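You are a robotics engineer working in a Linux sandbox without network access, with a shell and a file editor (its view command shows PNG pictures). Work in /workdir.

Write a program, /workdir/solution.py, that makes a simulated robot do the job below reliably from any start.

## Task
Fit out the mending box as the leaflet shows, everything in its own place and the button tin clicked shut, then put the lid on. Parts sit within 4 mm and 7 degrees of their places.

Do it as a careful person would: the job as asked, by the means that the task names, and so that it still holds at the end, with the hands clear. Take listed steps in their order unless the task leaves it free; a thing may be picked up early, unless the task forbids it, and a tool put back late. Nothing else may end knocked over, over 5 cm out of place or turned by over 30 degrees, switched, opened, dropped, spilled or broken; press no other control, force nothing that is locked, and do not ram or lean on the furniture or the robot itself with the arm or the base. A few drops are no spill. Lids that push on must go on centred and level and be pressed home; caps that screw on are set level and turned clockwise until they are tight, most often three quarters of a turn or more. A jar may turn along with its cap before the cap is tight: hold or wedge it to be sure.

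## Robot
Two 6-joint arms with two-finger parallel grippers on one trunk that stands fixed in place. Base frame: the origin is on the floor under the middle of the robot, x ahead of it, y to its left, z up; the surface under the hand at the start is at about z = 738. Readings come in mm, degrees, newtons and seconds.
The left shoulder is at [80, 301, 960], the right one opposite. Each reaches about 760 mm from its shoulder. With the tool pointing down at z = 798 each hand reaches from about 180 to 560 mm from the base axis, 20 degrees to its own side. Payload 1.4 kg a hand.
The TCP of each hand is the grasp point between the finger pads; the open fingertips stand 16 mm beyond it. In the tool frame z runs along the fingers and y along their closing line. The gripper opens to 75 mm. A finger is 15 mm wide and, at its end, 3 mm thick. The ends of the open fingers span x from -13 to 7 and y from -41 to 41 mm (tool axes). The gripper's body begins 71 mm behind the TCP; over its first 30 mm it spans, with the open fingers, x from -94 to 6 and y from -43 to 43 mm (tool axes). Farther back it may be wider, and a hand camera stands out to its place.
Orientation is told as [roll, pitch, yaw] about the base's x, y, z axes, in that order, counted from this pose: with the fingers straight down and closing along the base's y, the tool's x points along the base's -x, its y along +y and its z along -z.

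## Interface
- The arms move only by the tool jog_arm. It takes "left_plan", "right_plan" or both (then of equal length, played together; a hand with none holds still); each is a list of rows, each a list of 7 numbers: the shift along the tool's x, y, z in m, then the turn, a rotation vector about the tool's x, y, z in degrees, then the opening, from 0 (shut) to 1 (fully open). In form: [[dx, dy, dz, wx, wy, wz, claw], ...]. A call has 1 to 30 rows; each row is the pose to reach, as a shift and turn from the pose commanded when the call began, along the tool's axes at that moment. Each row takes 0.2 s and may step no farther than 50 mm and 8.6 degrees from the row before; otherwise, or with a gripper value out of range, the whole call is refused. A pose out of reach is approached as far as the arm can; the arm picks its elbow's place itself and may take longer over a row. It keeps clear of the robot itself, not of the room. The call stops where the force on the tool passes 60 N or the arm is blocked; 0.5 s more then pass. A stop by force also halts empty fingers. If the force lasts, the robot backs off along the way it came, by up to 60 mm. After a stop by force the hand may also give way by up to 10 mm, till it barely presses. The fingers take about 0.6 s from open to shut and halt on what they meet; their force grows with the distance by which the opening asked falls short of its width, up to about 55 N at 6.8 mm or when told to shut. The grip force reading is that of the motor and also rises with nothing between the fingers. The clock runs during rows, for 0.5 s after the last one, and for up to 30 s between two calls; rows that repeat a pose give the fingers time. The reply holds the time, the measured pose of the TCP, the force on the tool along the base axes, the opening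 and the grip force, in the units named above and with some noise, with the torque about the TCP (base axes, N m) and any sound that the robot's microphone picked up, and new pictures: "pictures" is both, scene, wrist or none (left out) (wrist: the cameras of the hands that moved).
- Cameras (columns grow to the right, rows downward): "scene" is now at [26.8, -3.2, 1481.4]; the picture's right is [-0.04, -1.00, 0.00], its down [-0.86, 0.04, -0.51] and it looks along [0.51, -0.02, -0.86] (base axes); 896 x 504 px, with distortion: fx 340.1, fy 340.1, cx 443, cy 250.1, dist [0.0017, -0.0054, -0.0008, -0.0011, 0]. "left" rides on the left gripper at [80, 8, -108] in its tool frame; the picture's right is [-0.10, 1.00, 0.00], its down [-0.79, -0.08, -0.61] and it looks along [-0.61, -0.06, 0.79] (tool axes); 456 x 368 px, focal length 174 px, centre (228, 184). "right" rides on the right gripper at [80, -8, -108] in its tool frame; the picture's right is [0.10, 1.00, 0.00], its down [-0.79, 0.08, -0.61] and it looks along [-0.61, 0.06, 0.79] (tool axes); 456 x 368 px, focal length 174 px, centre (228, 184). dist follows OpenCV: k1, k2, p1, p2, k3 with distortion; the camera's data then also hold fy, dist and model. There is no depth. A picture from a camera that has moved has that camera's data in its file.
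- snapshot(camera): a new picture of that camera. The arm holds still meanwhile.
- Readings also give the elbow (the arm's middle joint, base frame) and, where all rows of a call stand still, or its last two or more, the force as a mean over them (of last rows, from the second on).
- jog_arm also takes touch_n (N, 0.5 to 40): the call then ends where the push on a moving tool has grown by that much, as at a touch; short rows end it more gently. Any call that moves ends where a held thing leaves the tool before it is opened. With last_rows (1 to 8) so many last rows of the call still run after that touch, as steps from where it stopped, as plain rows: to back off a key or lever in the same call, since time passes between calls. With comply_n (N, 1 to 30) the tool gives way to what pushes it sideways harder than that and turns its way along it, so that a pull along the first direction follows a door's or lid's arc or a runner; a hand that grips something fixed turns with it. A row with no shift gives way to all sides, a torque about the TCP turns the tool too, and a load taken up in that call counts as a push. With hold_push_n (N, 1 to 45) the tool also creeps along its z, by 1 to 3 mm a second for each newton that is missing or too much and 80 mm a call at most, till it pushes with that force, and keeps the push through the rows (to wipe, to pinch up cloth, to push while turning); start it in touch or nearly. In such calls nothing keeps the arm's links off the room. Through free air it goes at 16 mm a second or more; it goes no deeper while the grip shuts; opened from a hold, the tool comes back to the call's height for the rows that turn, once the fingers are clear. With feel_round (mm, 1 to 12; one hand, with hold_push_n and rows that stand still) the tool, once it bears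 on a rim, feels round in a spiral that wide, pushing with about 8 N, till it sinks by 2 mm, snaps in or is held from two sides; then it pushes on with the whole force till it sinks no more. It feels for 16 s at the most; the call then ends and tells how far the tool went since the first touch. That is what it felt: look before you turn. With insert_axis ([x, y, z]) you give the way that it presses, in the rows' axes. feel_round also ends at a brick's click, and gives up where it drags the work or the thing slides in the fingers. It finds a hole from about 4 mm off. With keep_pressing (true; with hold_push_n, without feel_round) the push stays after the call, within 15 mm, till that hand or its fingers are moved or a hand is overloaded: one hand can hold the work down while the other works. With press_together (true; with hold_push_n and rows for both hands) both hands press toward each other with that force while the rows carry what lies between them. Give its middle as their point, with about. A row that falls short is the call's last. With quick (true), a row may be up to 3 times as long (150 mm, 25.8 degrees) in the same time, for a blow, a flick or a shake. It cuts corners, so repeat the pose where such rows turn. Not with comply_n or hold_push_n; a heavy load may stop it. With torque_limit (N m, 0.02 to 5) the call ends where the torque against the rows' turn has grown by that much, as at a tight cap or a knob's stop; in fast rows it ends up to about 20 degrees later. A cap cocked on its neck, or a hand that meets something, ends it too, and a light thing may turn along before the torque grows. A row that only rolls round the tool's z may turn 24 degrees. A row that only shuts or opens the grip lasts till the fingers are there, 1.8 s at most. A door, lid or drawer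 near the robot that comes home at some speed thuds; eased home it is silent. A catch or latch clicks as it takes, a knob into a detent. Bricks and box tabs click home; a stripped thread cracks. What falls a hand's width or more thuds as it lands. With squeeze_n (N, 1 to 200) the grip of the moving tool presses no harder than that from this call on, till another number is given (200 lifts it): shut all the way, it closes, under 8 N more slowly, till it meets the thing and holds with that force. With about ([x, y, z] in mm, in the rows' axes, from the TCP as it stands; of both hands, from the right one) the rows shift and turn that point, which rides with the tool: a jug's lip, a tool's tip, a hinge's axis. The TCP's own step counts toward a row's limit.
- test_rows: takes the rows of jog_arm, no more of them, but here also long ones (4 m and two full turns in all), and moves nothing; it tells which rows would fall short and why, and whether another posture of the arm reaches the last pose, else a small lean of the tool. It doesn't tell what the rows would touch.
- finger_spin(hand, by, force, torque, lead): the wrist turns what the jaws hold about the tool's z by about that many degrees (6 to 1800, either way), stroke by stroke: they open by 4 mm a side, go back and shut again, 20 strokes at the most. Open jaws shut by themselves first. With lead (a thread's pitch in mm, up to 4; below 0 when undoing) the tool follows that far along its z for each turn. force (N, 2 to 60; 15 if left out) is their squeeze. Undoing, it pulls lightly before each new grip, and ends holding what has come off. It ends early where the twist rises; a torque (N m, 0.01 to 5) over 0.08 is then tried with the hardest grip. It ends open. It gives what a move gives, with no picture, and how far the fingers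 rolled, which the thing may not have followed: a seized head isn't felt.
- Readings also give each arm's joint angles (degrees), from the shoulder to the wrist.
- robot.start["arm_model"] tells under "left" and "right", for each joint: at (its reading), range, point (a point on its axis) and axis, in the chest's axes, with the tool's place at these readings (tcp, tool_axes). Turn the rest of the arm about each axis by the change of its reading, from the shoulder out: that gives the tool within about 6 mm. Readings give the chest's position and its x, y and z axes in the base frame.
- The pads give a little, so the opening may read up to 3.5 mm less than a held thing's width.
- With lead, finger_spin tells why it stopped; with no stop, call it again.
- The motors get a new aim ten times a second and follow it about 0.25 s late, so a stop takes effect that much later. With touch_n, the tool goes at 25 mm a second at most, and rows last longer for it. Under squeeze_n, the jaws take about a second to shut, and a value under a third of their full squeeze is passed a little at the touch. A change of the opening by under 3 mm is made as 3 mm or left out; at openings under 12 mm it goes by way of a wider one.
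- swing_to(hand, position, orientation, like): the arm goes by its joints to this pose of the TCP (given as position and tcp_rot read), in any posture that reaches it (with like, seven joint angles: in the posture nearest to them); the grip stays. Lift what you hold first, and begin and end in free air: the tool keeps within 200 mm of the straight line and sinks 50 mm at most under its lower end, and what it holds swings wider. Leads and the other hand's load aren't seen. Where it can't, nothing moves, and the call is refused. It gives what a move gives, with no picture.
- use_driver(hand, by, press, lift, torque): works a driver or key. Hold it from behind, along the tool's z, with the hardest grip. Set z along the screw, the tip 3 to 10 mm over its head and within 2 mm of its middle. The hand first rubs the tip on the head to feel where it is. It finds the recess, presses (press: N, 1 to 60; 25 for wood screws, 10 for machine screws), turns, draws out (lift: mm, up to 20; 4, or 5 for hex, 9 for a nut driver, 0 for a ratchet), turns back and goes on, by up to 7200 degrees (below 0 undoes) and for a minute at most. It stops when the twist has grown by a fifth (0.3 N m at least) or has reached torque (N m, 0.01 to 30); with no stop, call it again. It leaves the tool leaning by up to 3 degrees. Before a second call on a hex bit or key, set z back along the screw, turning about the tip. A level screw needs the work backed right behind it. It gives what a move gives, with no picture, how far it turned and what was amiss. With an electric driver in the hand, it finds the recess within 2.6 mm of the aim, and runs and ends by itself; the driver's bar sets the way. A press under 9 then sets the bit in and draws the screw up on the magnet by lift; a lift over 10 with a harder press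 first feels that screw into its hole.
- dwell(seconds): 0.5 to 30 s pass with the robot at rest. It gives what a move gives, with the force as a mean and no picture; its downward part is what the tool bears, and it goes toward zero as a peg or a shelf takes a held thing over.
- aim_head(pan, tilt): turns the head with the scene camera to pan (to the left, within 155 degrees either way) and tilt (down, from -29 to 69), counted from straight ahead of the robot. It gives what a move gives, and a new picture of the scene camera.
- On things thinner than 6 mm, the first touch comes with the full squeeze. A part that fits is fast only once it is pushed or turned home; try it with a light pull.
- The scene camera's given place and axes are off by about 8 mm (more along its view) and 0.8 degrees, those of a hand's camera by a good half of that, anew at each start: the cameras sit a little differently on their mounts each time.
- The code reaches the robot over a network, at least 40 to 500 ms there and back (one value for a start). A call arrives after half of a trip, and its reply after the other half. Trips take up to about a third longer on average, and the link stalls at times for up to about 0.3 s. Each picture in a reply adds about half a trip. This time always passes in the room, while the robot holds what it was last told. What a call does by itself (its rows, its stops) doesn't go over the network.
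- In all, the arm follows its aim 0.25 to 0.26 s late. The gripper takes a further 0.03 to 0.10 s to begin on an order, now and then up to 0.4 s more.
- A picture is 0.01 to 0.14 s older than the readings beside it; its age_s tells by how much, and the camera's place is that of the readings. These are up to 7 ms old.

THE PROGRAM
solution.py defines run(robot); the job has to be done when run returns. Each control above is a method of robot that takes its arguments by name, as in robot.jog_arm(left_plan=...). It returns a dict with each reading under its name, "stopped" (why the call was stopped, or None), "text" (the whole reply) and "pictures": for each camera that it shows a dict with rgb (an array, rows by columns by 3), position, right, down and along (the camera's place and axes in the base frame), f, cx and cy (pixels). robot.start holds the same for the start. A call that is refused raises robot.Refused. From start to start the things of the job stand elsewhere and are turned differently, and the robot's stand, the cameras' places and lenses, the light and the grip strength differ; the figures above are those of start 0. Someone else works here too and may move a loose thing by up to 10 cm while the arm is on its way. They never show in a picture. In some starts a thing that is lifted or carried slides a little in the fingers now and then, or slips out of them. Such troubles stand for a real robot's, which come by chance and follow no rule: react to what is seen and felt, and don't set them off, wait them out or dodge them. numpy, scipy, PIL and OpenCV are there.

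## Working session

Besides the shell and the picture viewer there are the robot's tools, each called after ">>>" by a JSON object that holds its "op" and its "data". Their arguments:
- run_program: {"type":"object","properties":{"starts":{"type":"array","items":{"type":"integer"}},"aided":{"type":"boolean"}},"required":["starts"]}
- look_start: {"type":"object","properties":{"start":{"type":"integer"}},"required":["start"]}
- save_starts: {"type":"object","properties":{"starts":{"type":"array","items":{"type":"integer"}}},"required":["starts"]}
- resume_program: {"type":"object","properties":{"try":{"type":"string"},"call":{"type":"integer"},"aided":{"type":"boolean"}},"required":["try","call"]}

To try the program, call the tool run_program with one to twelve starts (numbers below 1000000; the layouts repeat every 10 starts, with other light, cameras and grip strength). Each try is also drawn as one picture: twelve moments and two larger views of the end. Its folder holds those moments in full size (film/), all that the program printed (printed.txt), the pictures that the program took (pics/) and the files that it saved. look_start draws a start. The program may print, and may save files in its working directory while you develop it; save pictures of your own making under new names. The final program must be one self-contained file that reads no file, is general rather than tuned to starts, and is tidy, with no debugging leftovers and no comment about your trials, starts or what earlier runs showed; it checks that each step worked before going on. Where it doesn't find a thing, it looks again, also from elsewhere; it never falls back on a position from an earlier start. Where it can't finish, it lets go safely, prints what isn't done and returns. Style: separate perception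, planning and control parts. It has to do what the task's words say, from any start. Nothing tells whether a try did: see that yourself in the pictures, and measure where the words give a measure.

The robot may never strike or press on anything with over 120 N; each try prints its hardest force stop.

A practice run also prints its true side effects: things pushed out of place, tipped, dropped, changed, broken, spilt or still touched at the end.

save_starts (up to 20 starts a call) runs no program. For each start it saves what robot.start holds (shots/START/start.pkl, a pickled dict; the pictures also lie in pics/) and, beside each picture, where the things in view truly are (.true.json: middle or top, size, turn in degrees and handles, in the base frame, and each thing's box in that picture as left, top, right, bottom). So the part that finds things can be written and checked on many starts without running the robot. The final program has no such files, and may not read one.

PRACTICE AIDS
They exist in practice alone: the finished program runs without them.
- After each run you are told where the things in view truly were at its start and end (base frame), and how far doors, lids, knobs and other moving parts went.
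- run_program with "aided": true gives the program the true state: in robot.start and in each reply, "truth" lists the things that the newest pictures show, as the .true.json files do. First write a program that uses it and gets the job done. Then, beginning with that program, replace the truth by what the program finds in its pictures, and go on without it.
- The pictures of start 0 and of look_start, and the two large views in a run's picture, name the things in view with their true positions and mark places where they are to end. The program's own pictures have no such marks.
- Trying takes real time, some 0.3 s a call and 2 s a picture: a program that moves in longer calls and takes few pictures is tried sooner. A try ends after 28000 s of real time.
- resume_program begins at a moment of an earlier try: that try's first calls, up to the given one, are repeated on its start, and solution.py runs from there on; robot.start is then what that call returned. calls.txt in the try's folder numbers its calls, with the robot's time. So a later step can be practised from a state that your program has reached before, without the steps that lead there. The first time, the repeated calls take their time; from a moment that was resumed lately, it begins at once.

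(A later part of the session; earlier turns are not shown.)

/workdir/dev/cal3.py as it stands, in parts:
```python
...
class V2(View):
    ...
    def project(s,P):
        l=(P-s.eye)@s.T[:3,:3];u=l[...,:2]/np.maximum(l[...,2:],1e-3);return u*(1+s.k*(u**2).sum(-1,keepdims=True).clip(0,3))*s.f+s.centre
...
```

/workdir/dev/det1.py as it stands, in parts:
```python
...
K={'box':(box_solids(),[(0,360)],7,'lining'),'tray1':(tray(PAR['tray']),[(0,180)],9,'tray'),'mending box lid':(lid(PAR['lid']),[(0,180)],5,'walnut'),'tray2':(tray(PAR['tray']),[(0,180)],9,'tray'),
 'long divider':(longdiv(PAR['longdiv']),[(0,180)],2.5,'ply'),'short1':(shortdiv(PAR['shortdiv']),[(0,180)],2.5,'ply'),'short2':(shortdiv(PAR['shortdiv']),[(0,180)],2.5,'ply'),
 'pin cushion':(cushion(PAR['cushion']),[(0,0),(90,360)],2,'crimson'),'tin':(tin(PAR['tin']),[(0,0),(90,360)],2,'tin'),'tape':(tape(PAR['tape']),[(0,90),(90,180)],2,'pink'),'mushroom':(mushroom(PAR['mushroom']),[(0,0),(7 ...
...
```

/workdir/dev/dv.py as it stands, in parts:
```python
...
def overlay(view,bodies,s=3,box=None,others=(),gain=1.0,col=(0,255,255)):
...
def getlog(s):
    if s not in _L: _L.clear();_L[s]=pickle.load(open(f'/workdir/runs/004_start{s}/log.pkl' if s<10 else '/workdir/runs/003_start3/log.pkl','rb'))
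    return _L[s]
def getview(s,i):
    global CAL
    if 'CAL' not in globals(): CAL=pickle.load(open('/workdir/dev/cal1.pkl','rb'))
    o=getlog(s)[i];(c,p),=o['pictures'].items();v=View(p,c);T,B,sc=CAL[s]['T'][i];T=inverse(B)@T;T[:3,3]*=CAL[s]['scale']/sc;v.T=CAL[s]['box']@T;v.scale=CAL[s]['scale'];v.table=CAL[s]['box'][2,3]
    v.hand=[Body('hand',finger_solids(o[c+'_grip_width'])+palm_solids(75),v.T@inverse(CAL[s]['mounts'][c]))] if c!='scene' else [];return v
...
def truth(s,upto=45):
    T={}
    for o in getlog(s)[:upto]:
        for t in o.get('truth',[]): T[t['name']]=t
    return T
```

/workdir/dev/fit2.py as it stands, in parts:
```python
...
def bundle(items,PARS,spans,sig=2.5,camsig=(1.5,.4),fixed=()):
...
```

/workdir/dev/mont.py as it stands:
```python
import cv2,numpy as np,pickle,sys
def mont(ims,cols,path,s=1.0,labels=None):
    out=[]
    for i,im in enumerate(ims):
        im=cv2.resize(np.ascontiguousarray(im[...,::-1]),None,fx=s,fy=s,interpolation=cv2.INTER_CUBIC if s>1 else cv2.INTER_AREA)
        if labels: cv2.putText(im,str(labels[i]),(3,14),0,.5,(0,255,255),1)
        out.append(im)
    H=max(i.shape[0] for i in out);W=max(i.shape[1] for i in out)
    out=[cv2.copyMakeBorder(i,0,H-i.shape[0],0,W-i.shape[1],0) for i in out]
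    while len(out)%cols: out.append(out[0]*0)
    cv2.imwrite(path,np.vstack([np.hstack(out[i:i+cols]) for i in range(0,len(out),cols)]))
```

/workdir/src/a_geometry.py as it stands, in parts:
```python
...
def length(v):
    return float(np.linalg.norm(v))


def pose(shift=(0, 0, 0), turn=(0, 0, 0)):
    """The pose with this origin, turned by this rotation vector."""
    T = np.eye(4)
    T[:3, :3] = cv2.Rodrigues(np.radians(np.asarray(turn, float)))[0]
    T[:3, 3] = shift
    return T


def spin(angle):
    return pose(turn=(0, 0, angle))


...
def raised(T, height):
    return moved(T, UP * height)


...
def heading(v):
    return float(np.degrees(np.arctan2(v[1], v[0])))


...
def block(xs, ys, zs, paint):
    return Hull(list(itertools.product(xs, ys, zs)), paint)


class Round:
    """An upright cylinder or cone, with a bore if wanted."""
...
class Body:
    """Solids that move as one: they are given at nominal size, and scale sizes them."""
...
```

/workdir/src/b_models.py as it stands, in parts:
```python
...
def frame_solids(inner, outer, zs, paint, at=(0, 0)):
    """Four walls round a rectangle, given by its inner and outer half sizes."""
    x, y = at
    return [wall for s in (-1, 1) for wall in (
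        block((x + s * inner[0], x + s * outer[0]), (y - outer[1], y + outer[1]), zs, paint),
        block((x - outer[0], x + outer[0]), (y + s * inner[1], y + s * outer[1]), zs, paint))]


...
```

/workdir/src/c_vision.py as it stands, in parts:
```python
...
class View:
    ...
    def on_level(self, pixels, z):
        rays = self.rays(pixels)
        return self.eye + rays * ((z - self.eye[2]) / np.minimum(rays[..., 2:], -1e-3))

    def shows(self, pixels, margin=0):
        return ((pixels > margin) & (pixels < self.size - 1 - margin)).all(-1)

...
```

```bash
cd /workdir && cat > dev/stat.py <<'E'
import json,glob,numpy as np
R={}
for f in glob.glob('/workdir/shots/*/pics/*.true.json'):
    s=int(f.split('/')[3]);L=json.load(open(f));L=L if isinstance(L,list) else L.get('things',L)
    for t in L: R.setdefault(s,{})[t['name']]=t
for s in sorted(R,key=lambda s:(s%10,s)):
    T=R[s];b=T['mending box'];z=b['foot_top_z'][0];o=[]
    for n,t in T.items():
        if 'div' in n or 'mending' in n or 'centre' not in t: continue
        r=np.hypot(t['centre'][0]-60,t['centre'][1]-300)
        if r>690 or abs(t.get('tilt',0))>3 or t['centre'][0]<215: o.append(f"{n.split()[0][:3]}{n.split()[-1][0].upper()} r{r:.0f}"+(f" t{t['tilt']}" if t.get('tilt') else '')+(f" x{t['centre'][0]:.0f}" if t['centre'][0]<215 else ''))
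    print(s,[int(x) for x in b['centre'][:2]],int(b['yaw']),int(z),int(b['size'][0]),'|',', '.join(o))
E
python dev/stat.py
```

```text
0 [511, 52] -90 738 278 | whiR r389 t63, golT r298 t94, silT r428 t94, greC r417 t90, purC r418 t110
10 [511, 52] -90 738 278 | golT r297 t93, silT r388 t94, purC r419 t109
20 [511, 52] -90 738 278 | golT r297 t93, silT r399 t93, greC r442 t90, purC r416 t113
30 [511, 52] -90 738 278 | whiR r368 t90, golT r297 t93, silT r429 t94, purC r416 t112
1 [530, 41] -98 735 289 | blaR r751, silT r411 t94
11 [530, 41] -98 735 289 | blaR r751, silT r411 t93
21 [530, 41] -98 735 289 | blaR r751, silT r417 t93
31 [530, 41] -98 735 289 | blaR r751, silT r418 t94
2 [531, 27] -94 740 270 | whiR r526 t90, redR r706, bluR r699, golT r259 t92, silT r351 t94
12 [531, 27] -94 740 270 | whiR r523 t90, redR r706, bluR r699, golT r263 t93, silT r350 t94
32 [531, 27] -94 740 270 | whiR r520 t90, redR r706, bluR r699, golT r262 t93, silT r348 t94
3 [407, 14] -109 743 293 | blaR r729, golT r329 t93
13 [407, 14] -109 743 293 | blaR r729, golT r330 t94
23 [407, 14] -109 743 293 | blaR r729, golT r329 t93
33 [407, 14] -109 743 293 | blaR r729, golT r329 t93
4 [389, 184] -80 749 304 | golT r136 t94 x189, silT r244 x150
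14 [389, 184] -80 749 304 | golT r135 t94 x187, silT r244 x150
24 [389, 184] -80 749 304 | golT r136 t94 x189, silT r244 x150
34 [389, 184] -80 749 304 | golT r136 t94 x188, silT r244 x150
5 [478, -118] -102 743 298 | blaR r749, golT r324 t94
15 [478, -118] -102 743 298 | blaR r749, golT r328 t94
25 [478, -118] -102 743 298 | blaR r749, golT r328 t94
35 [478, -118] -102 743 298 | blaR r749, golT r329 t93
6 [448, 4] 172 747 277 | redR r741
16 [448, 4] 172 747 277 | redR r741
26 [448, 4] 172 747 277 | redR r741
36 [448, 4] 172 747 277 | redR r741
7 [518, 61] -104 744 275 | redR r739, blaR r562 t90, golT r308 t180, silT r455 t93
17 [518, 61] -104 744 275 | redR r739, blaR r562 t90, golT r311 t94, silT r456 t94
27 [518, 61] -104 744 275 | redR r739, blaR r563 t90, golT r305 t94, silT r456 t94
37 [518, 61] -104 744 275 | redR r739, blaR r564 t90, golT r306 t93, silT r453 t93
8 [425, 60] -100 746 276 | redR r732, silT r415 t180
18 [425, 60] -100 746 276 | redR r732, silT r413 t93
28 [425, 60] -100 746 276 | redR r732
38 [425, 60] -100 746 276 | redR r732, silT r393 t94
9 [539, 122] 11 739 308 | redR r712, golT r275 t94
19 [539, 122] 11 739 308 | redR r712, golT r275 t94
29 [539, 122] 11 739 308 | redR r712, golT r282 t94
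39 [539, 122] 11 739 308 | redR r712, golT r279 t94
```

```bash
cd /workdir && cat > dev/fit3.py <<'E'
exec(open('/workdir/dev/fit2.py').read().split("if __name__==")[0])
def tray(p,c=0):
    g=G(p);return [block((-g.a+g.w,g.a-g.w),(-g.b+g.w,g.b-g.w),(0,6),'tray')]+frame_solids((g.a-g.w,g.b-g.w),(g.a,g.b),(0,g.h),'tray')+[Round((6,g.sh),g.sr,'oak',g.sb,(g.x1,y)) for y in(g.y1,g.y3)]+[Round((6,g.mh),g.mr,'oak',g.mb,(g.x1,g.y2))]+[Round((6,g.ph),g.pr,'beech',at=(g.x2,y)) for y in(g.y4,g.y5)]
PAR['tray']=dict(a=160,b=140,w=4,h=10,sh=16,sr=12,sb=9,x1=-36,y1=98,y2=30,y3=-36,mh=16,mr=13,mb=10.5,ph=35,pr=5.4,x2=-111,y4=30,y5=-104)
PAR['mushroom']['s']=9;PAR['reel'].update(h=52,f=2.5,r=13);PAR['tin'].update(h=44.5,d=-1);PAR['tinlid']=dict(r=25,d=10.5,h=12,r1=24)
kinds={'green thread reel':('reel','green'),'purple needle case':('case','purple'),'green needle case':('case','green'),'tin':('tin',0),'tinlid':('tinlid',0),'mushroom':('mushroom',0),'tape':('tape',0),'tray1':('tray',0),'pin cushion':('cushion',0)}
items=[]
for s in (1,2,3,5,6,7,8,9,33):
    D=pickle.load(open(f'dev/det1_{s%10}.pkl','rb'));V=[getview(s,i) for i in ((5,7,8,9,*range(39,45)) if s<10 else (7,8,9,10,11))];T=truth(s,8)
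    for n,(k,a) in kinds.items() if s<10 else ():
        b=Body(n,K[n][0],D[n],V[0].scale);c=b.centre
        if n in T and length((c-T[n]['centre'])[:2])>7 or n=='purple needle case' and s in(3,5): continue
        if k=='tray' and b.T[0,0]<0: b.T=b.T@spin(180)
        items.append(dict(kind=k,arg=a,T=raised(b.T,V[0].table+(0 if k=='tray' else 6)-b.foot),scale=b.scale,group=s,name=n,views=[v for v in V if v.shows(v.project(c),10) and v.camera!='right']))
    for t in getlog(s)[5]['truth']:
        k={'long divider':'longdiv','short divider':'shortdiv','mending box lid':'lid'}.get(t['name'])
        if k: items.append(dict(kind=k,arg=0,T=pose([*t['centre'][:2],V[0].table+6],(0,0,t['yaw'])),scale=V[0].scale,group=s,name=t['name'],views=[v for v in V if v.camera!='left'],sig=[9,9,.3,3 if k!='lid' else .2,.5,30.]))
bundle(items,PAR,(7,6,5,4,3,3,2,2),fixed=[('tape','n'),('reel','h'),('reel','f'),('shortdiv','h'),('longdiv','h')])
for k in {i['kind'] for i in items}: print(k,PAR[k])
ims=[]
for s,j in((33,2),(33,4),(33,0)):
    I=[i for i in items if i['group']==s];ims.append(overlay(I[0]['views'][j],[i['body'] for i in I],2.4,(80,0,420,230),gain=1.3))
for s,j in((5,1),(6,5),(7,5)):
    I=[i for i in items if i['group']==s];ims.append(overlay([i for i in I if i['kind']=='tray'][0]['views'][j],[i['body'] for i in I],2.4,(60,0,400,230),gain=1.3))
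mont(ims,2,'v/a.png')
E
time python dev/fit3.py
```

```text
7 61462 inl 0.627 dz -0.06
6 61400 inl 0.696 dz -0.16
5 62635 inl 0.707 dz -0.3
4 67862 inl 0.709 dz -0.12
3 68152 inl 0.709 dz -0.13
3 68314 inl 0.709 dz -0.08
2 69120 inl 0.712 dz -0.06
2 68978 inl 0.711 dz -0.1
cushion {'f': 18.41, 'r0': 24.56, 'r1': 25.34, 'z': 27.32, 'r': 26.1, 'h': 27.28}
case {'c': 45.73, 'r': 7.68, 'rc': 8.3, 'd': 59.25, 'h': 63.07, 'rt': 6.38}
mushroom {'z': 47.54, 's': 11.0, 'r': 21.64, 'h': 17.79}
tape {'a': 25.55, 'b': 25.73, 't': 18.3, 'n': 3.5, 'r': 11.13}
tinlid {'r': 24.69, 'd': 10.97, 'h': 12.13, 'r1': 25.08}
shortdiv {'l': 84.04, 't': 2.2, 'n': 21.42, 'h': 42, 'x': 20.47, 'w': 2.92}
tray {'a': 158.36, 'b': 138.29, 'w': 1.07, 'h': 11.8, 'sh': 17.39, 'sr': 12.28, 'sb': 9.76, 'x1': -36.61, 'y1': 97.51, 'y2': 30.02, 'y3': -37.39, 'mh': 17.45, 'mr': 13.08, 'mb': 10.96, 'ph': 34.11, 'pr': 5.56, 'x2': -113.14, 'y4': 30.07, 'y5': -104.65}
tin {'h': 44.24, 'r': 22.61, 'b': 19.44, 'd': -2.42}
longdiv {'l': 134.27, 't': 2.21, 'n': 20.96, 'h': 42, 'x': 45.11, 'w': 3.03}
reel {'f': 2.5, 'r': 12.95, 'b': 2.51, 't': 12.38, 'h': 52}
lid {'w': 4.87, 'z1': 39.54, 'z2': 39.58, 'ix': 128.8, 'iy': 77.97, 'bar': 10.47, 'hx': 34.93, 'hy': 6.7, 'h': 63.11}
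real	0m37.330s
user	0m36.685s
sys	0m0.648s
```

View /workdir/v/a.png

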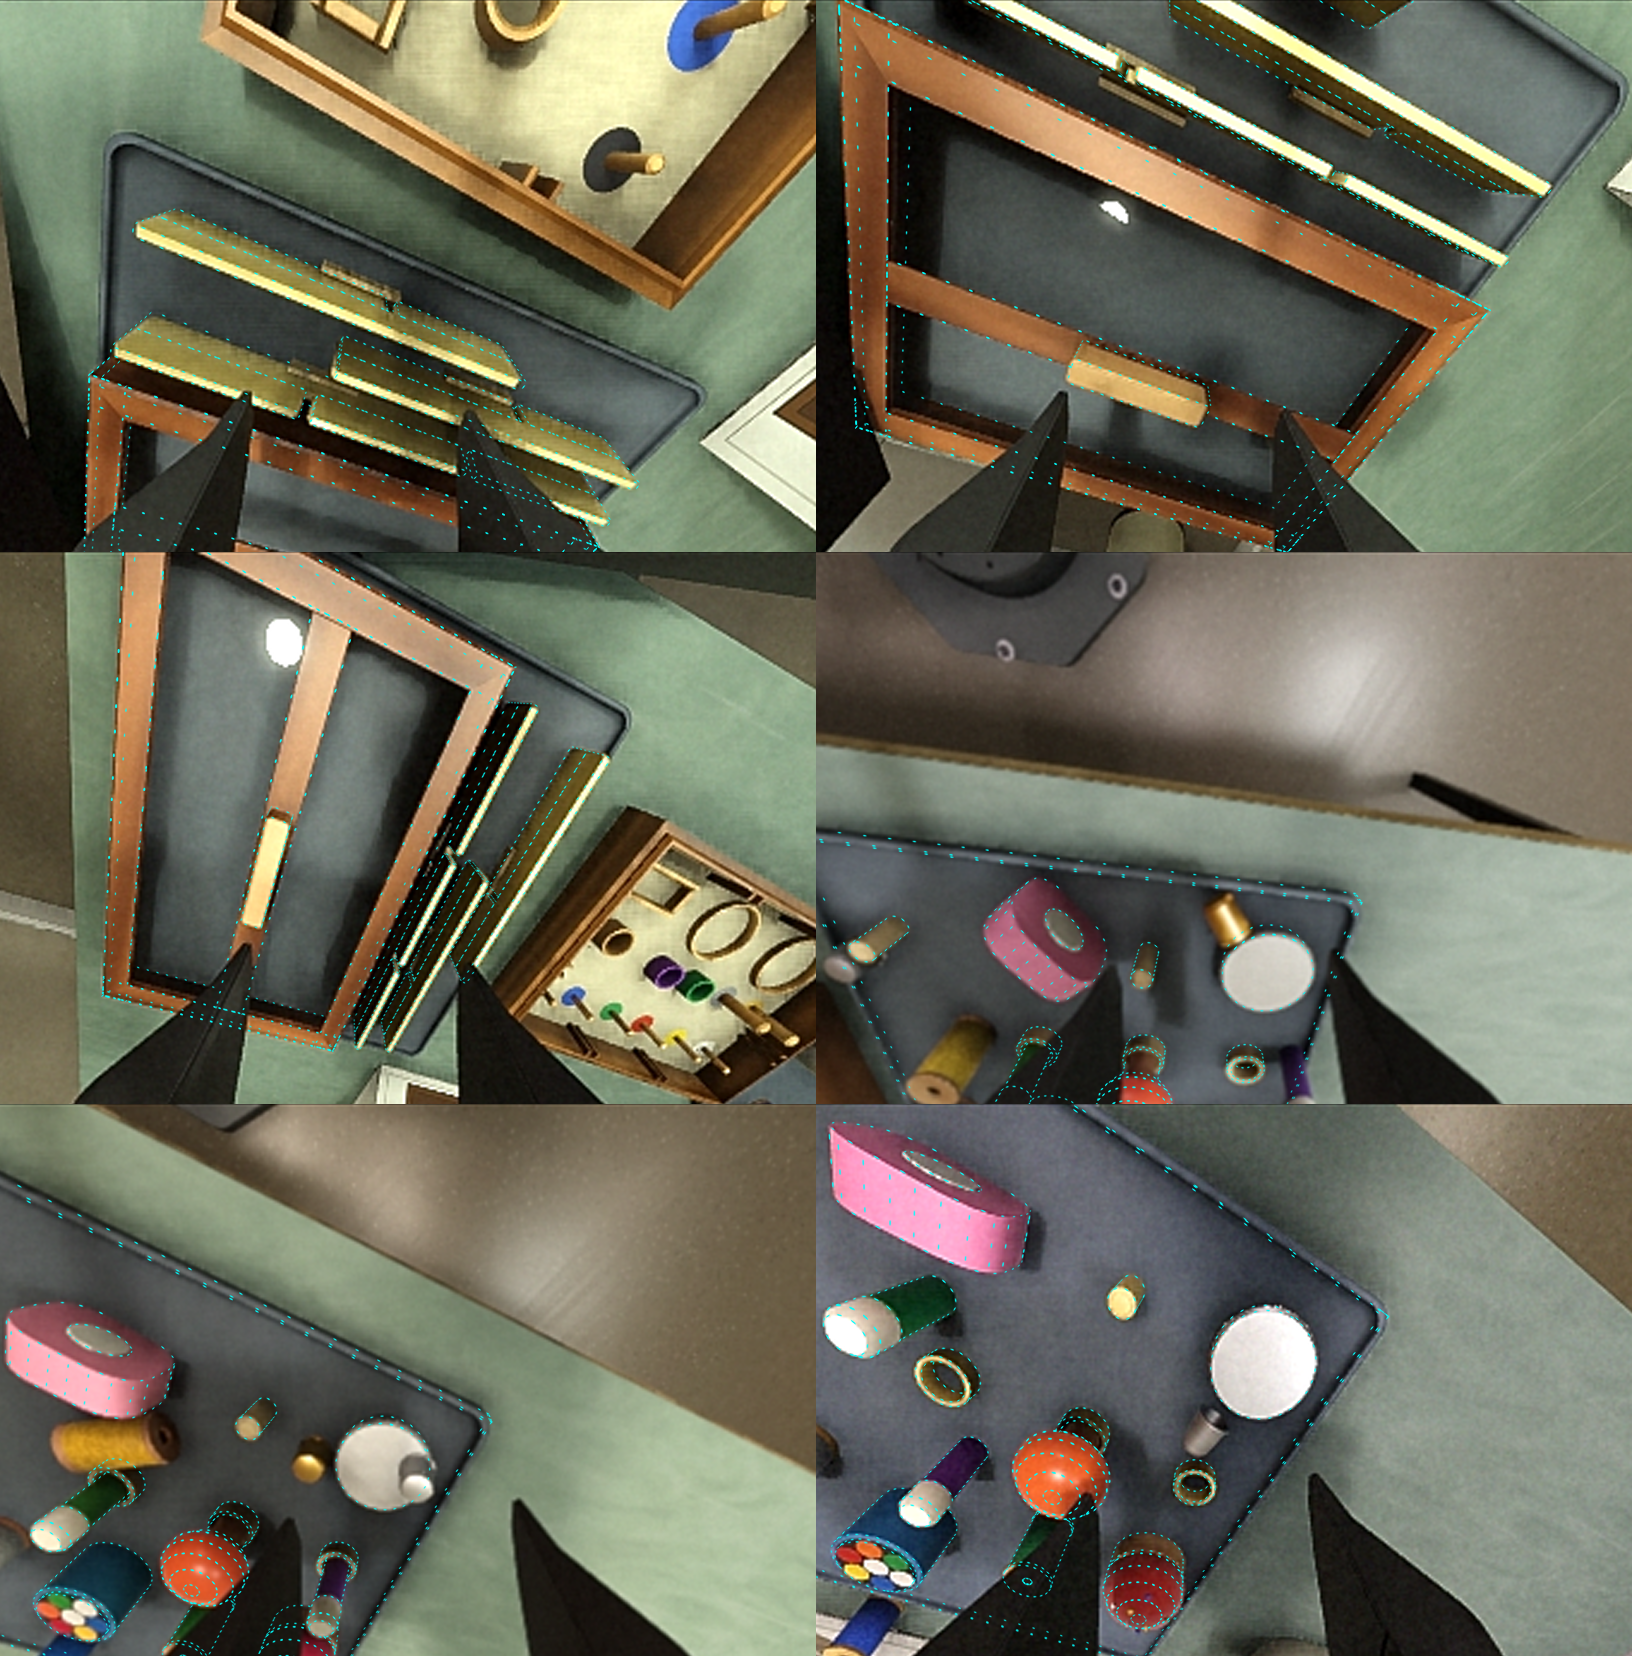

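```bash
cd /workdir && cat > dev/t1.py <<'E'
exec(open('/workdir/dev/dv.py').read())
seen=set()
for s in (3,33,4):
  for n,t in truth(s,99).items():
    if n not in seen and not any(w in n for w in('reel','thimble','case','cushion','divider','mending box')): print(s,{k:v for k,v in t.items() if k!='box'});seen.add(n)
ims=[overlay(getview(4,3),[],1.8,(100,20,700,400),gain=1.3),overlay(getview(1,5),[],1.8,(100,20,700,400),gain=1.3)]
ims+=[np.hstack([overlay(getview(4,i),[],1.2,gain=1.5) for i in (39,44)]),np.hstack([cv2.resize(getlog(3)[i]['pictures']['right']['rgb'],None,fx=1.2,fy=1.2) for i in (-1,46)])]
mont(ims,2,'v/a.png',.9)
E
python dev/t1.py
```

```text
3 {'name': 'button tin', 'centre': [507.0, 280.0, 772.0], 'size': [45.0, 45.0, 46.0], 'yaw': -105.0, 'tilt': 0, 'foot_top_z': [749.0, 795.0]}
3 {'name': 'tape measure', 'centre': [362.0, 344.0, 774.0], 'size': [51.0, 18.0, 51.0], 'yaw': -59.0, 'tilt': 0, 'foot_top_z': [749.0, 799.0]}
3 {'name': 'darning mushroom', 'centre': [450.0, 365.0, 781.0], 'size': [42.0, 42.0, 64.0], 'yaw': -105.0, 'tilt': 0, 'foot_top_z': [749.0, 813.0]}
3 {'name': 'notions tray', 'centre': [477.0, 327.0, 761.0], 'size': [283.0, 323.0, 36.0], 'yaw': -105.0, 'tilt': 0, 'foot_top_z': [743.0, 779.0]}
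```

View /workdir/v/a.png

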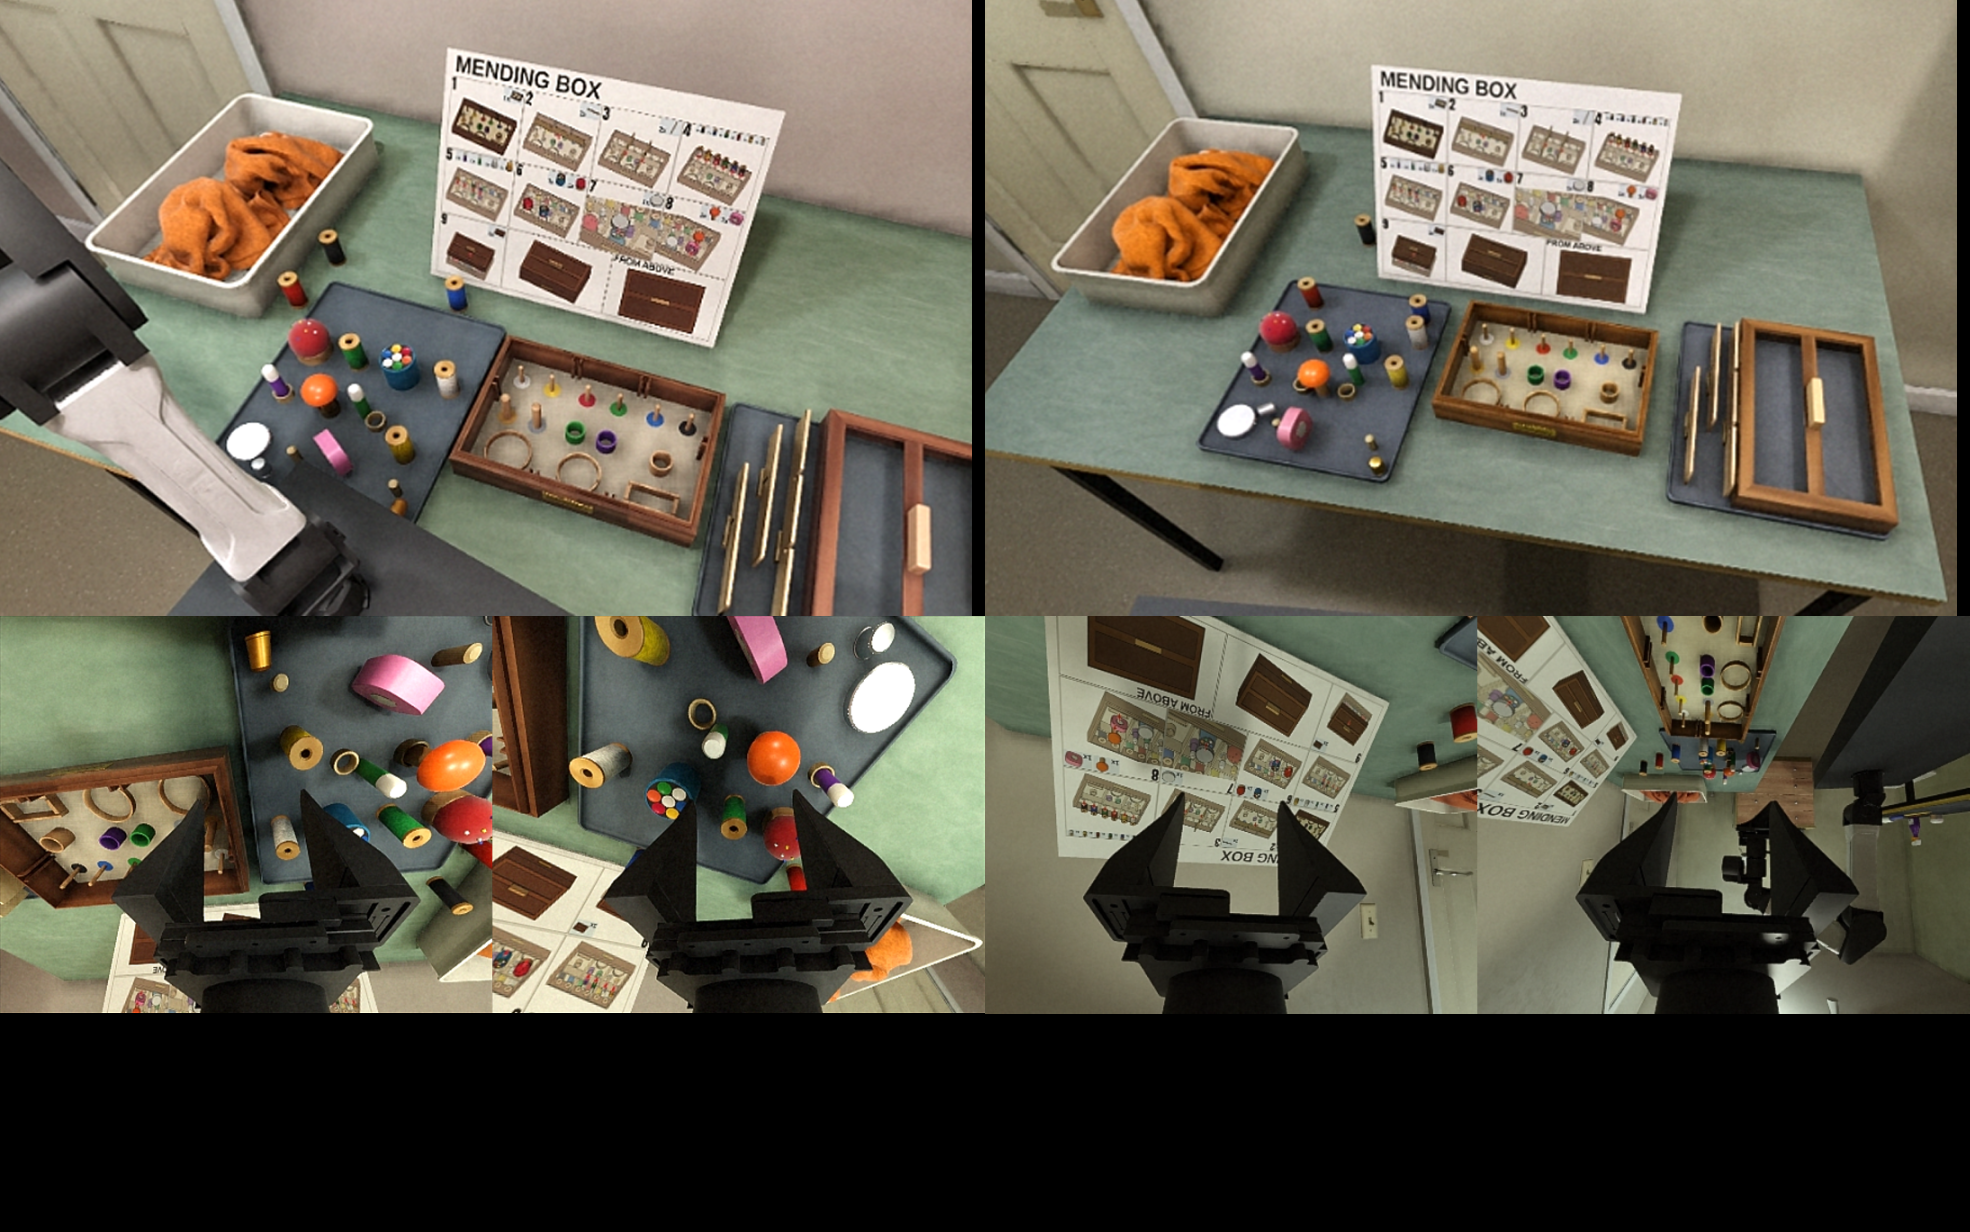

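```bash
cd /workdir && cat > dev/t1.py <<'E'
exec(open('/workdir/dev/dv.py').read())
for s,i,x0,L,B in((4,3,0,[(431,274),(712,347),(447,48),(784,112)],[(80,245),(240,292),(378,118),(243,90),(130,284),(262,322)]),(1,5,985,[(1378,277),(1646,313),(1371,65),(1681,94)],[(1045,267),(1215,292),(1304,127),(1178,114),(1082,303),(1225,321)])):
    v=getview(s,i);px=lambda P:(np.array(P)-[x0,0])/1.62+[100,20]
    b=v.on_level(px(L[:2]),v.table);w=length(b[1]-b[0]);t0=v.on_level(px(L[2:]),v.table);t=v.eye+(t0-v.eye)*w/length(t0[1]-t0[0])
    print(s,v.scale,'leaflet',b.mean(0),heading(b[1]-b[0]),w,t.mean(0)-b.mean(0))
    for h in(80,110,140):
        r=v.on_level(px(B[:4]),v.table+h);print(h,r[:2,:2].ravel(),length(r[1]-r[0]),length(r[2]-r[1]),'foot',v.on_level(px(B[4:]),v.table)[:,:2].ravel())
E
python dev/t1.py
```

```text
4 1.0479445660464928 leaflet [573.18 321.46 748.02] -79.48498592450484 448.9611854631662 [156.75  29.4  280.24]
80 [275.15 969.21 322.   699.29] 273.9526419244237 417.8185629874061 foot [285.95 941.07 329.7  707.14]
110 [264.01 927.08 308.73 669.41] 261.5216409133384 398.8594358095803 foot [285.95 941.07 329.7  707.14]
140 [252.86 884.96 295.46 639.53] 249.09063990225354 379.90030863175446 foot [285.95 941.07 329.7  707.14]
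1 0.9969813491221595 leaflet [697.76 117.7  733.39] -96.24505602091182 450.4944932294967 [166.01 -15.71 273.78]
80 [636.69 824.56 604.03 542.32] 284.1264818307218 409.26015448277525 foot [633.41 815.94 612.04 565.91]
110 [610.02 788.53 578.8  518.74] 271.58854933010696 391.2003236671689 foot [633.41 815.94 612.04 565.91]
140 [583.35 752.5  553.58 495.16] 259.050616829492 373.14049285156267 foot [633.41 815.94 612.04 565.91]
```

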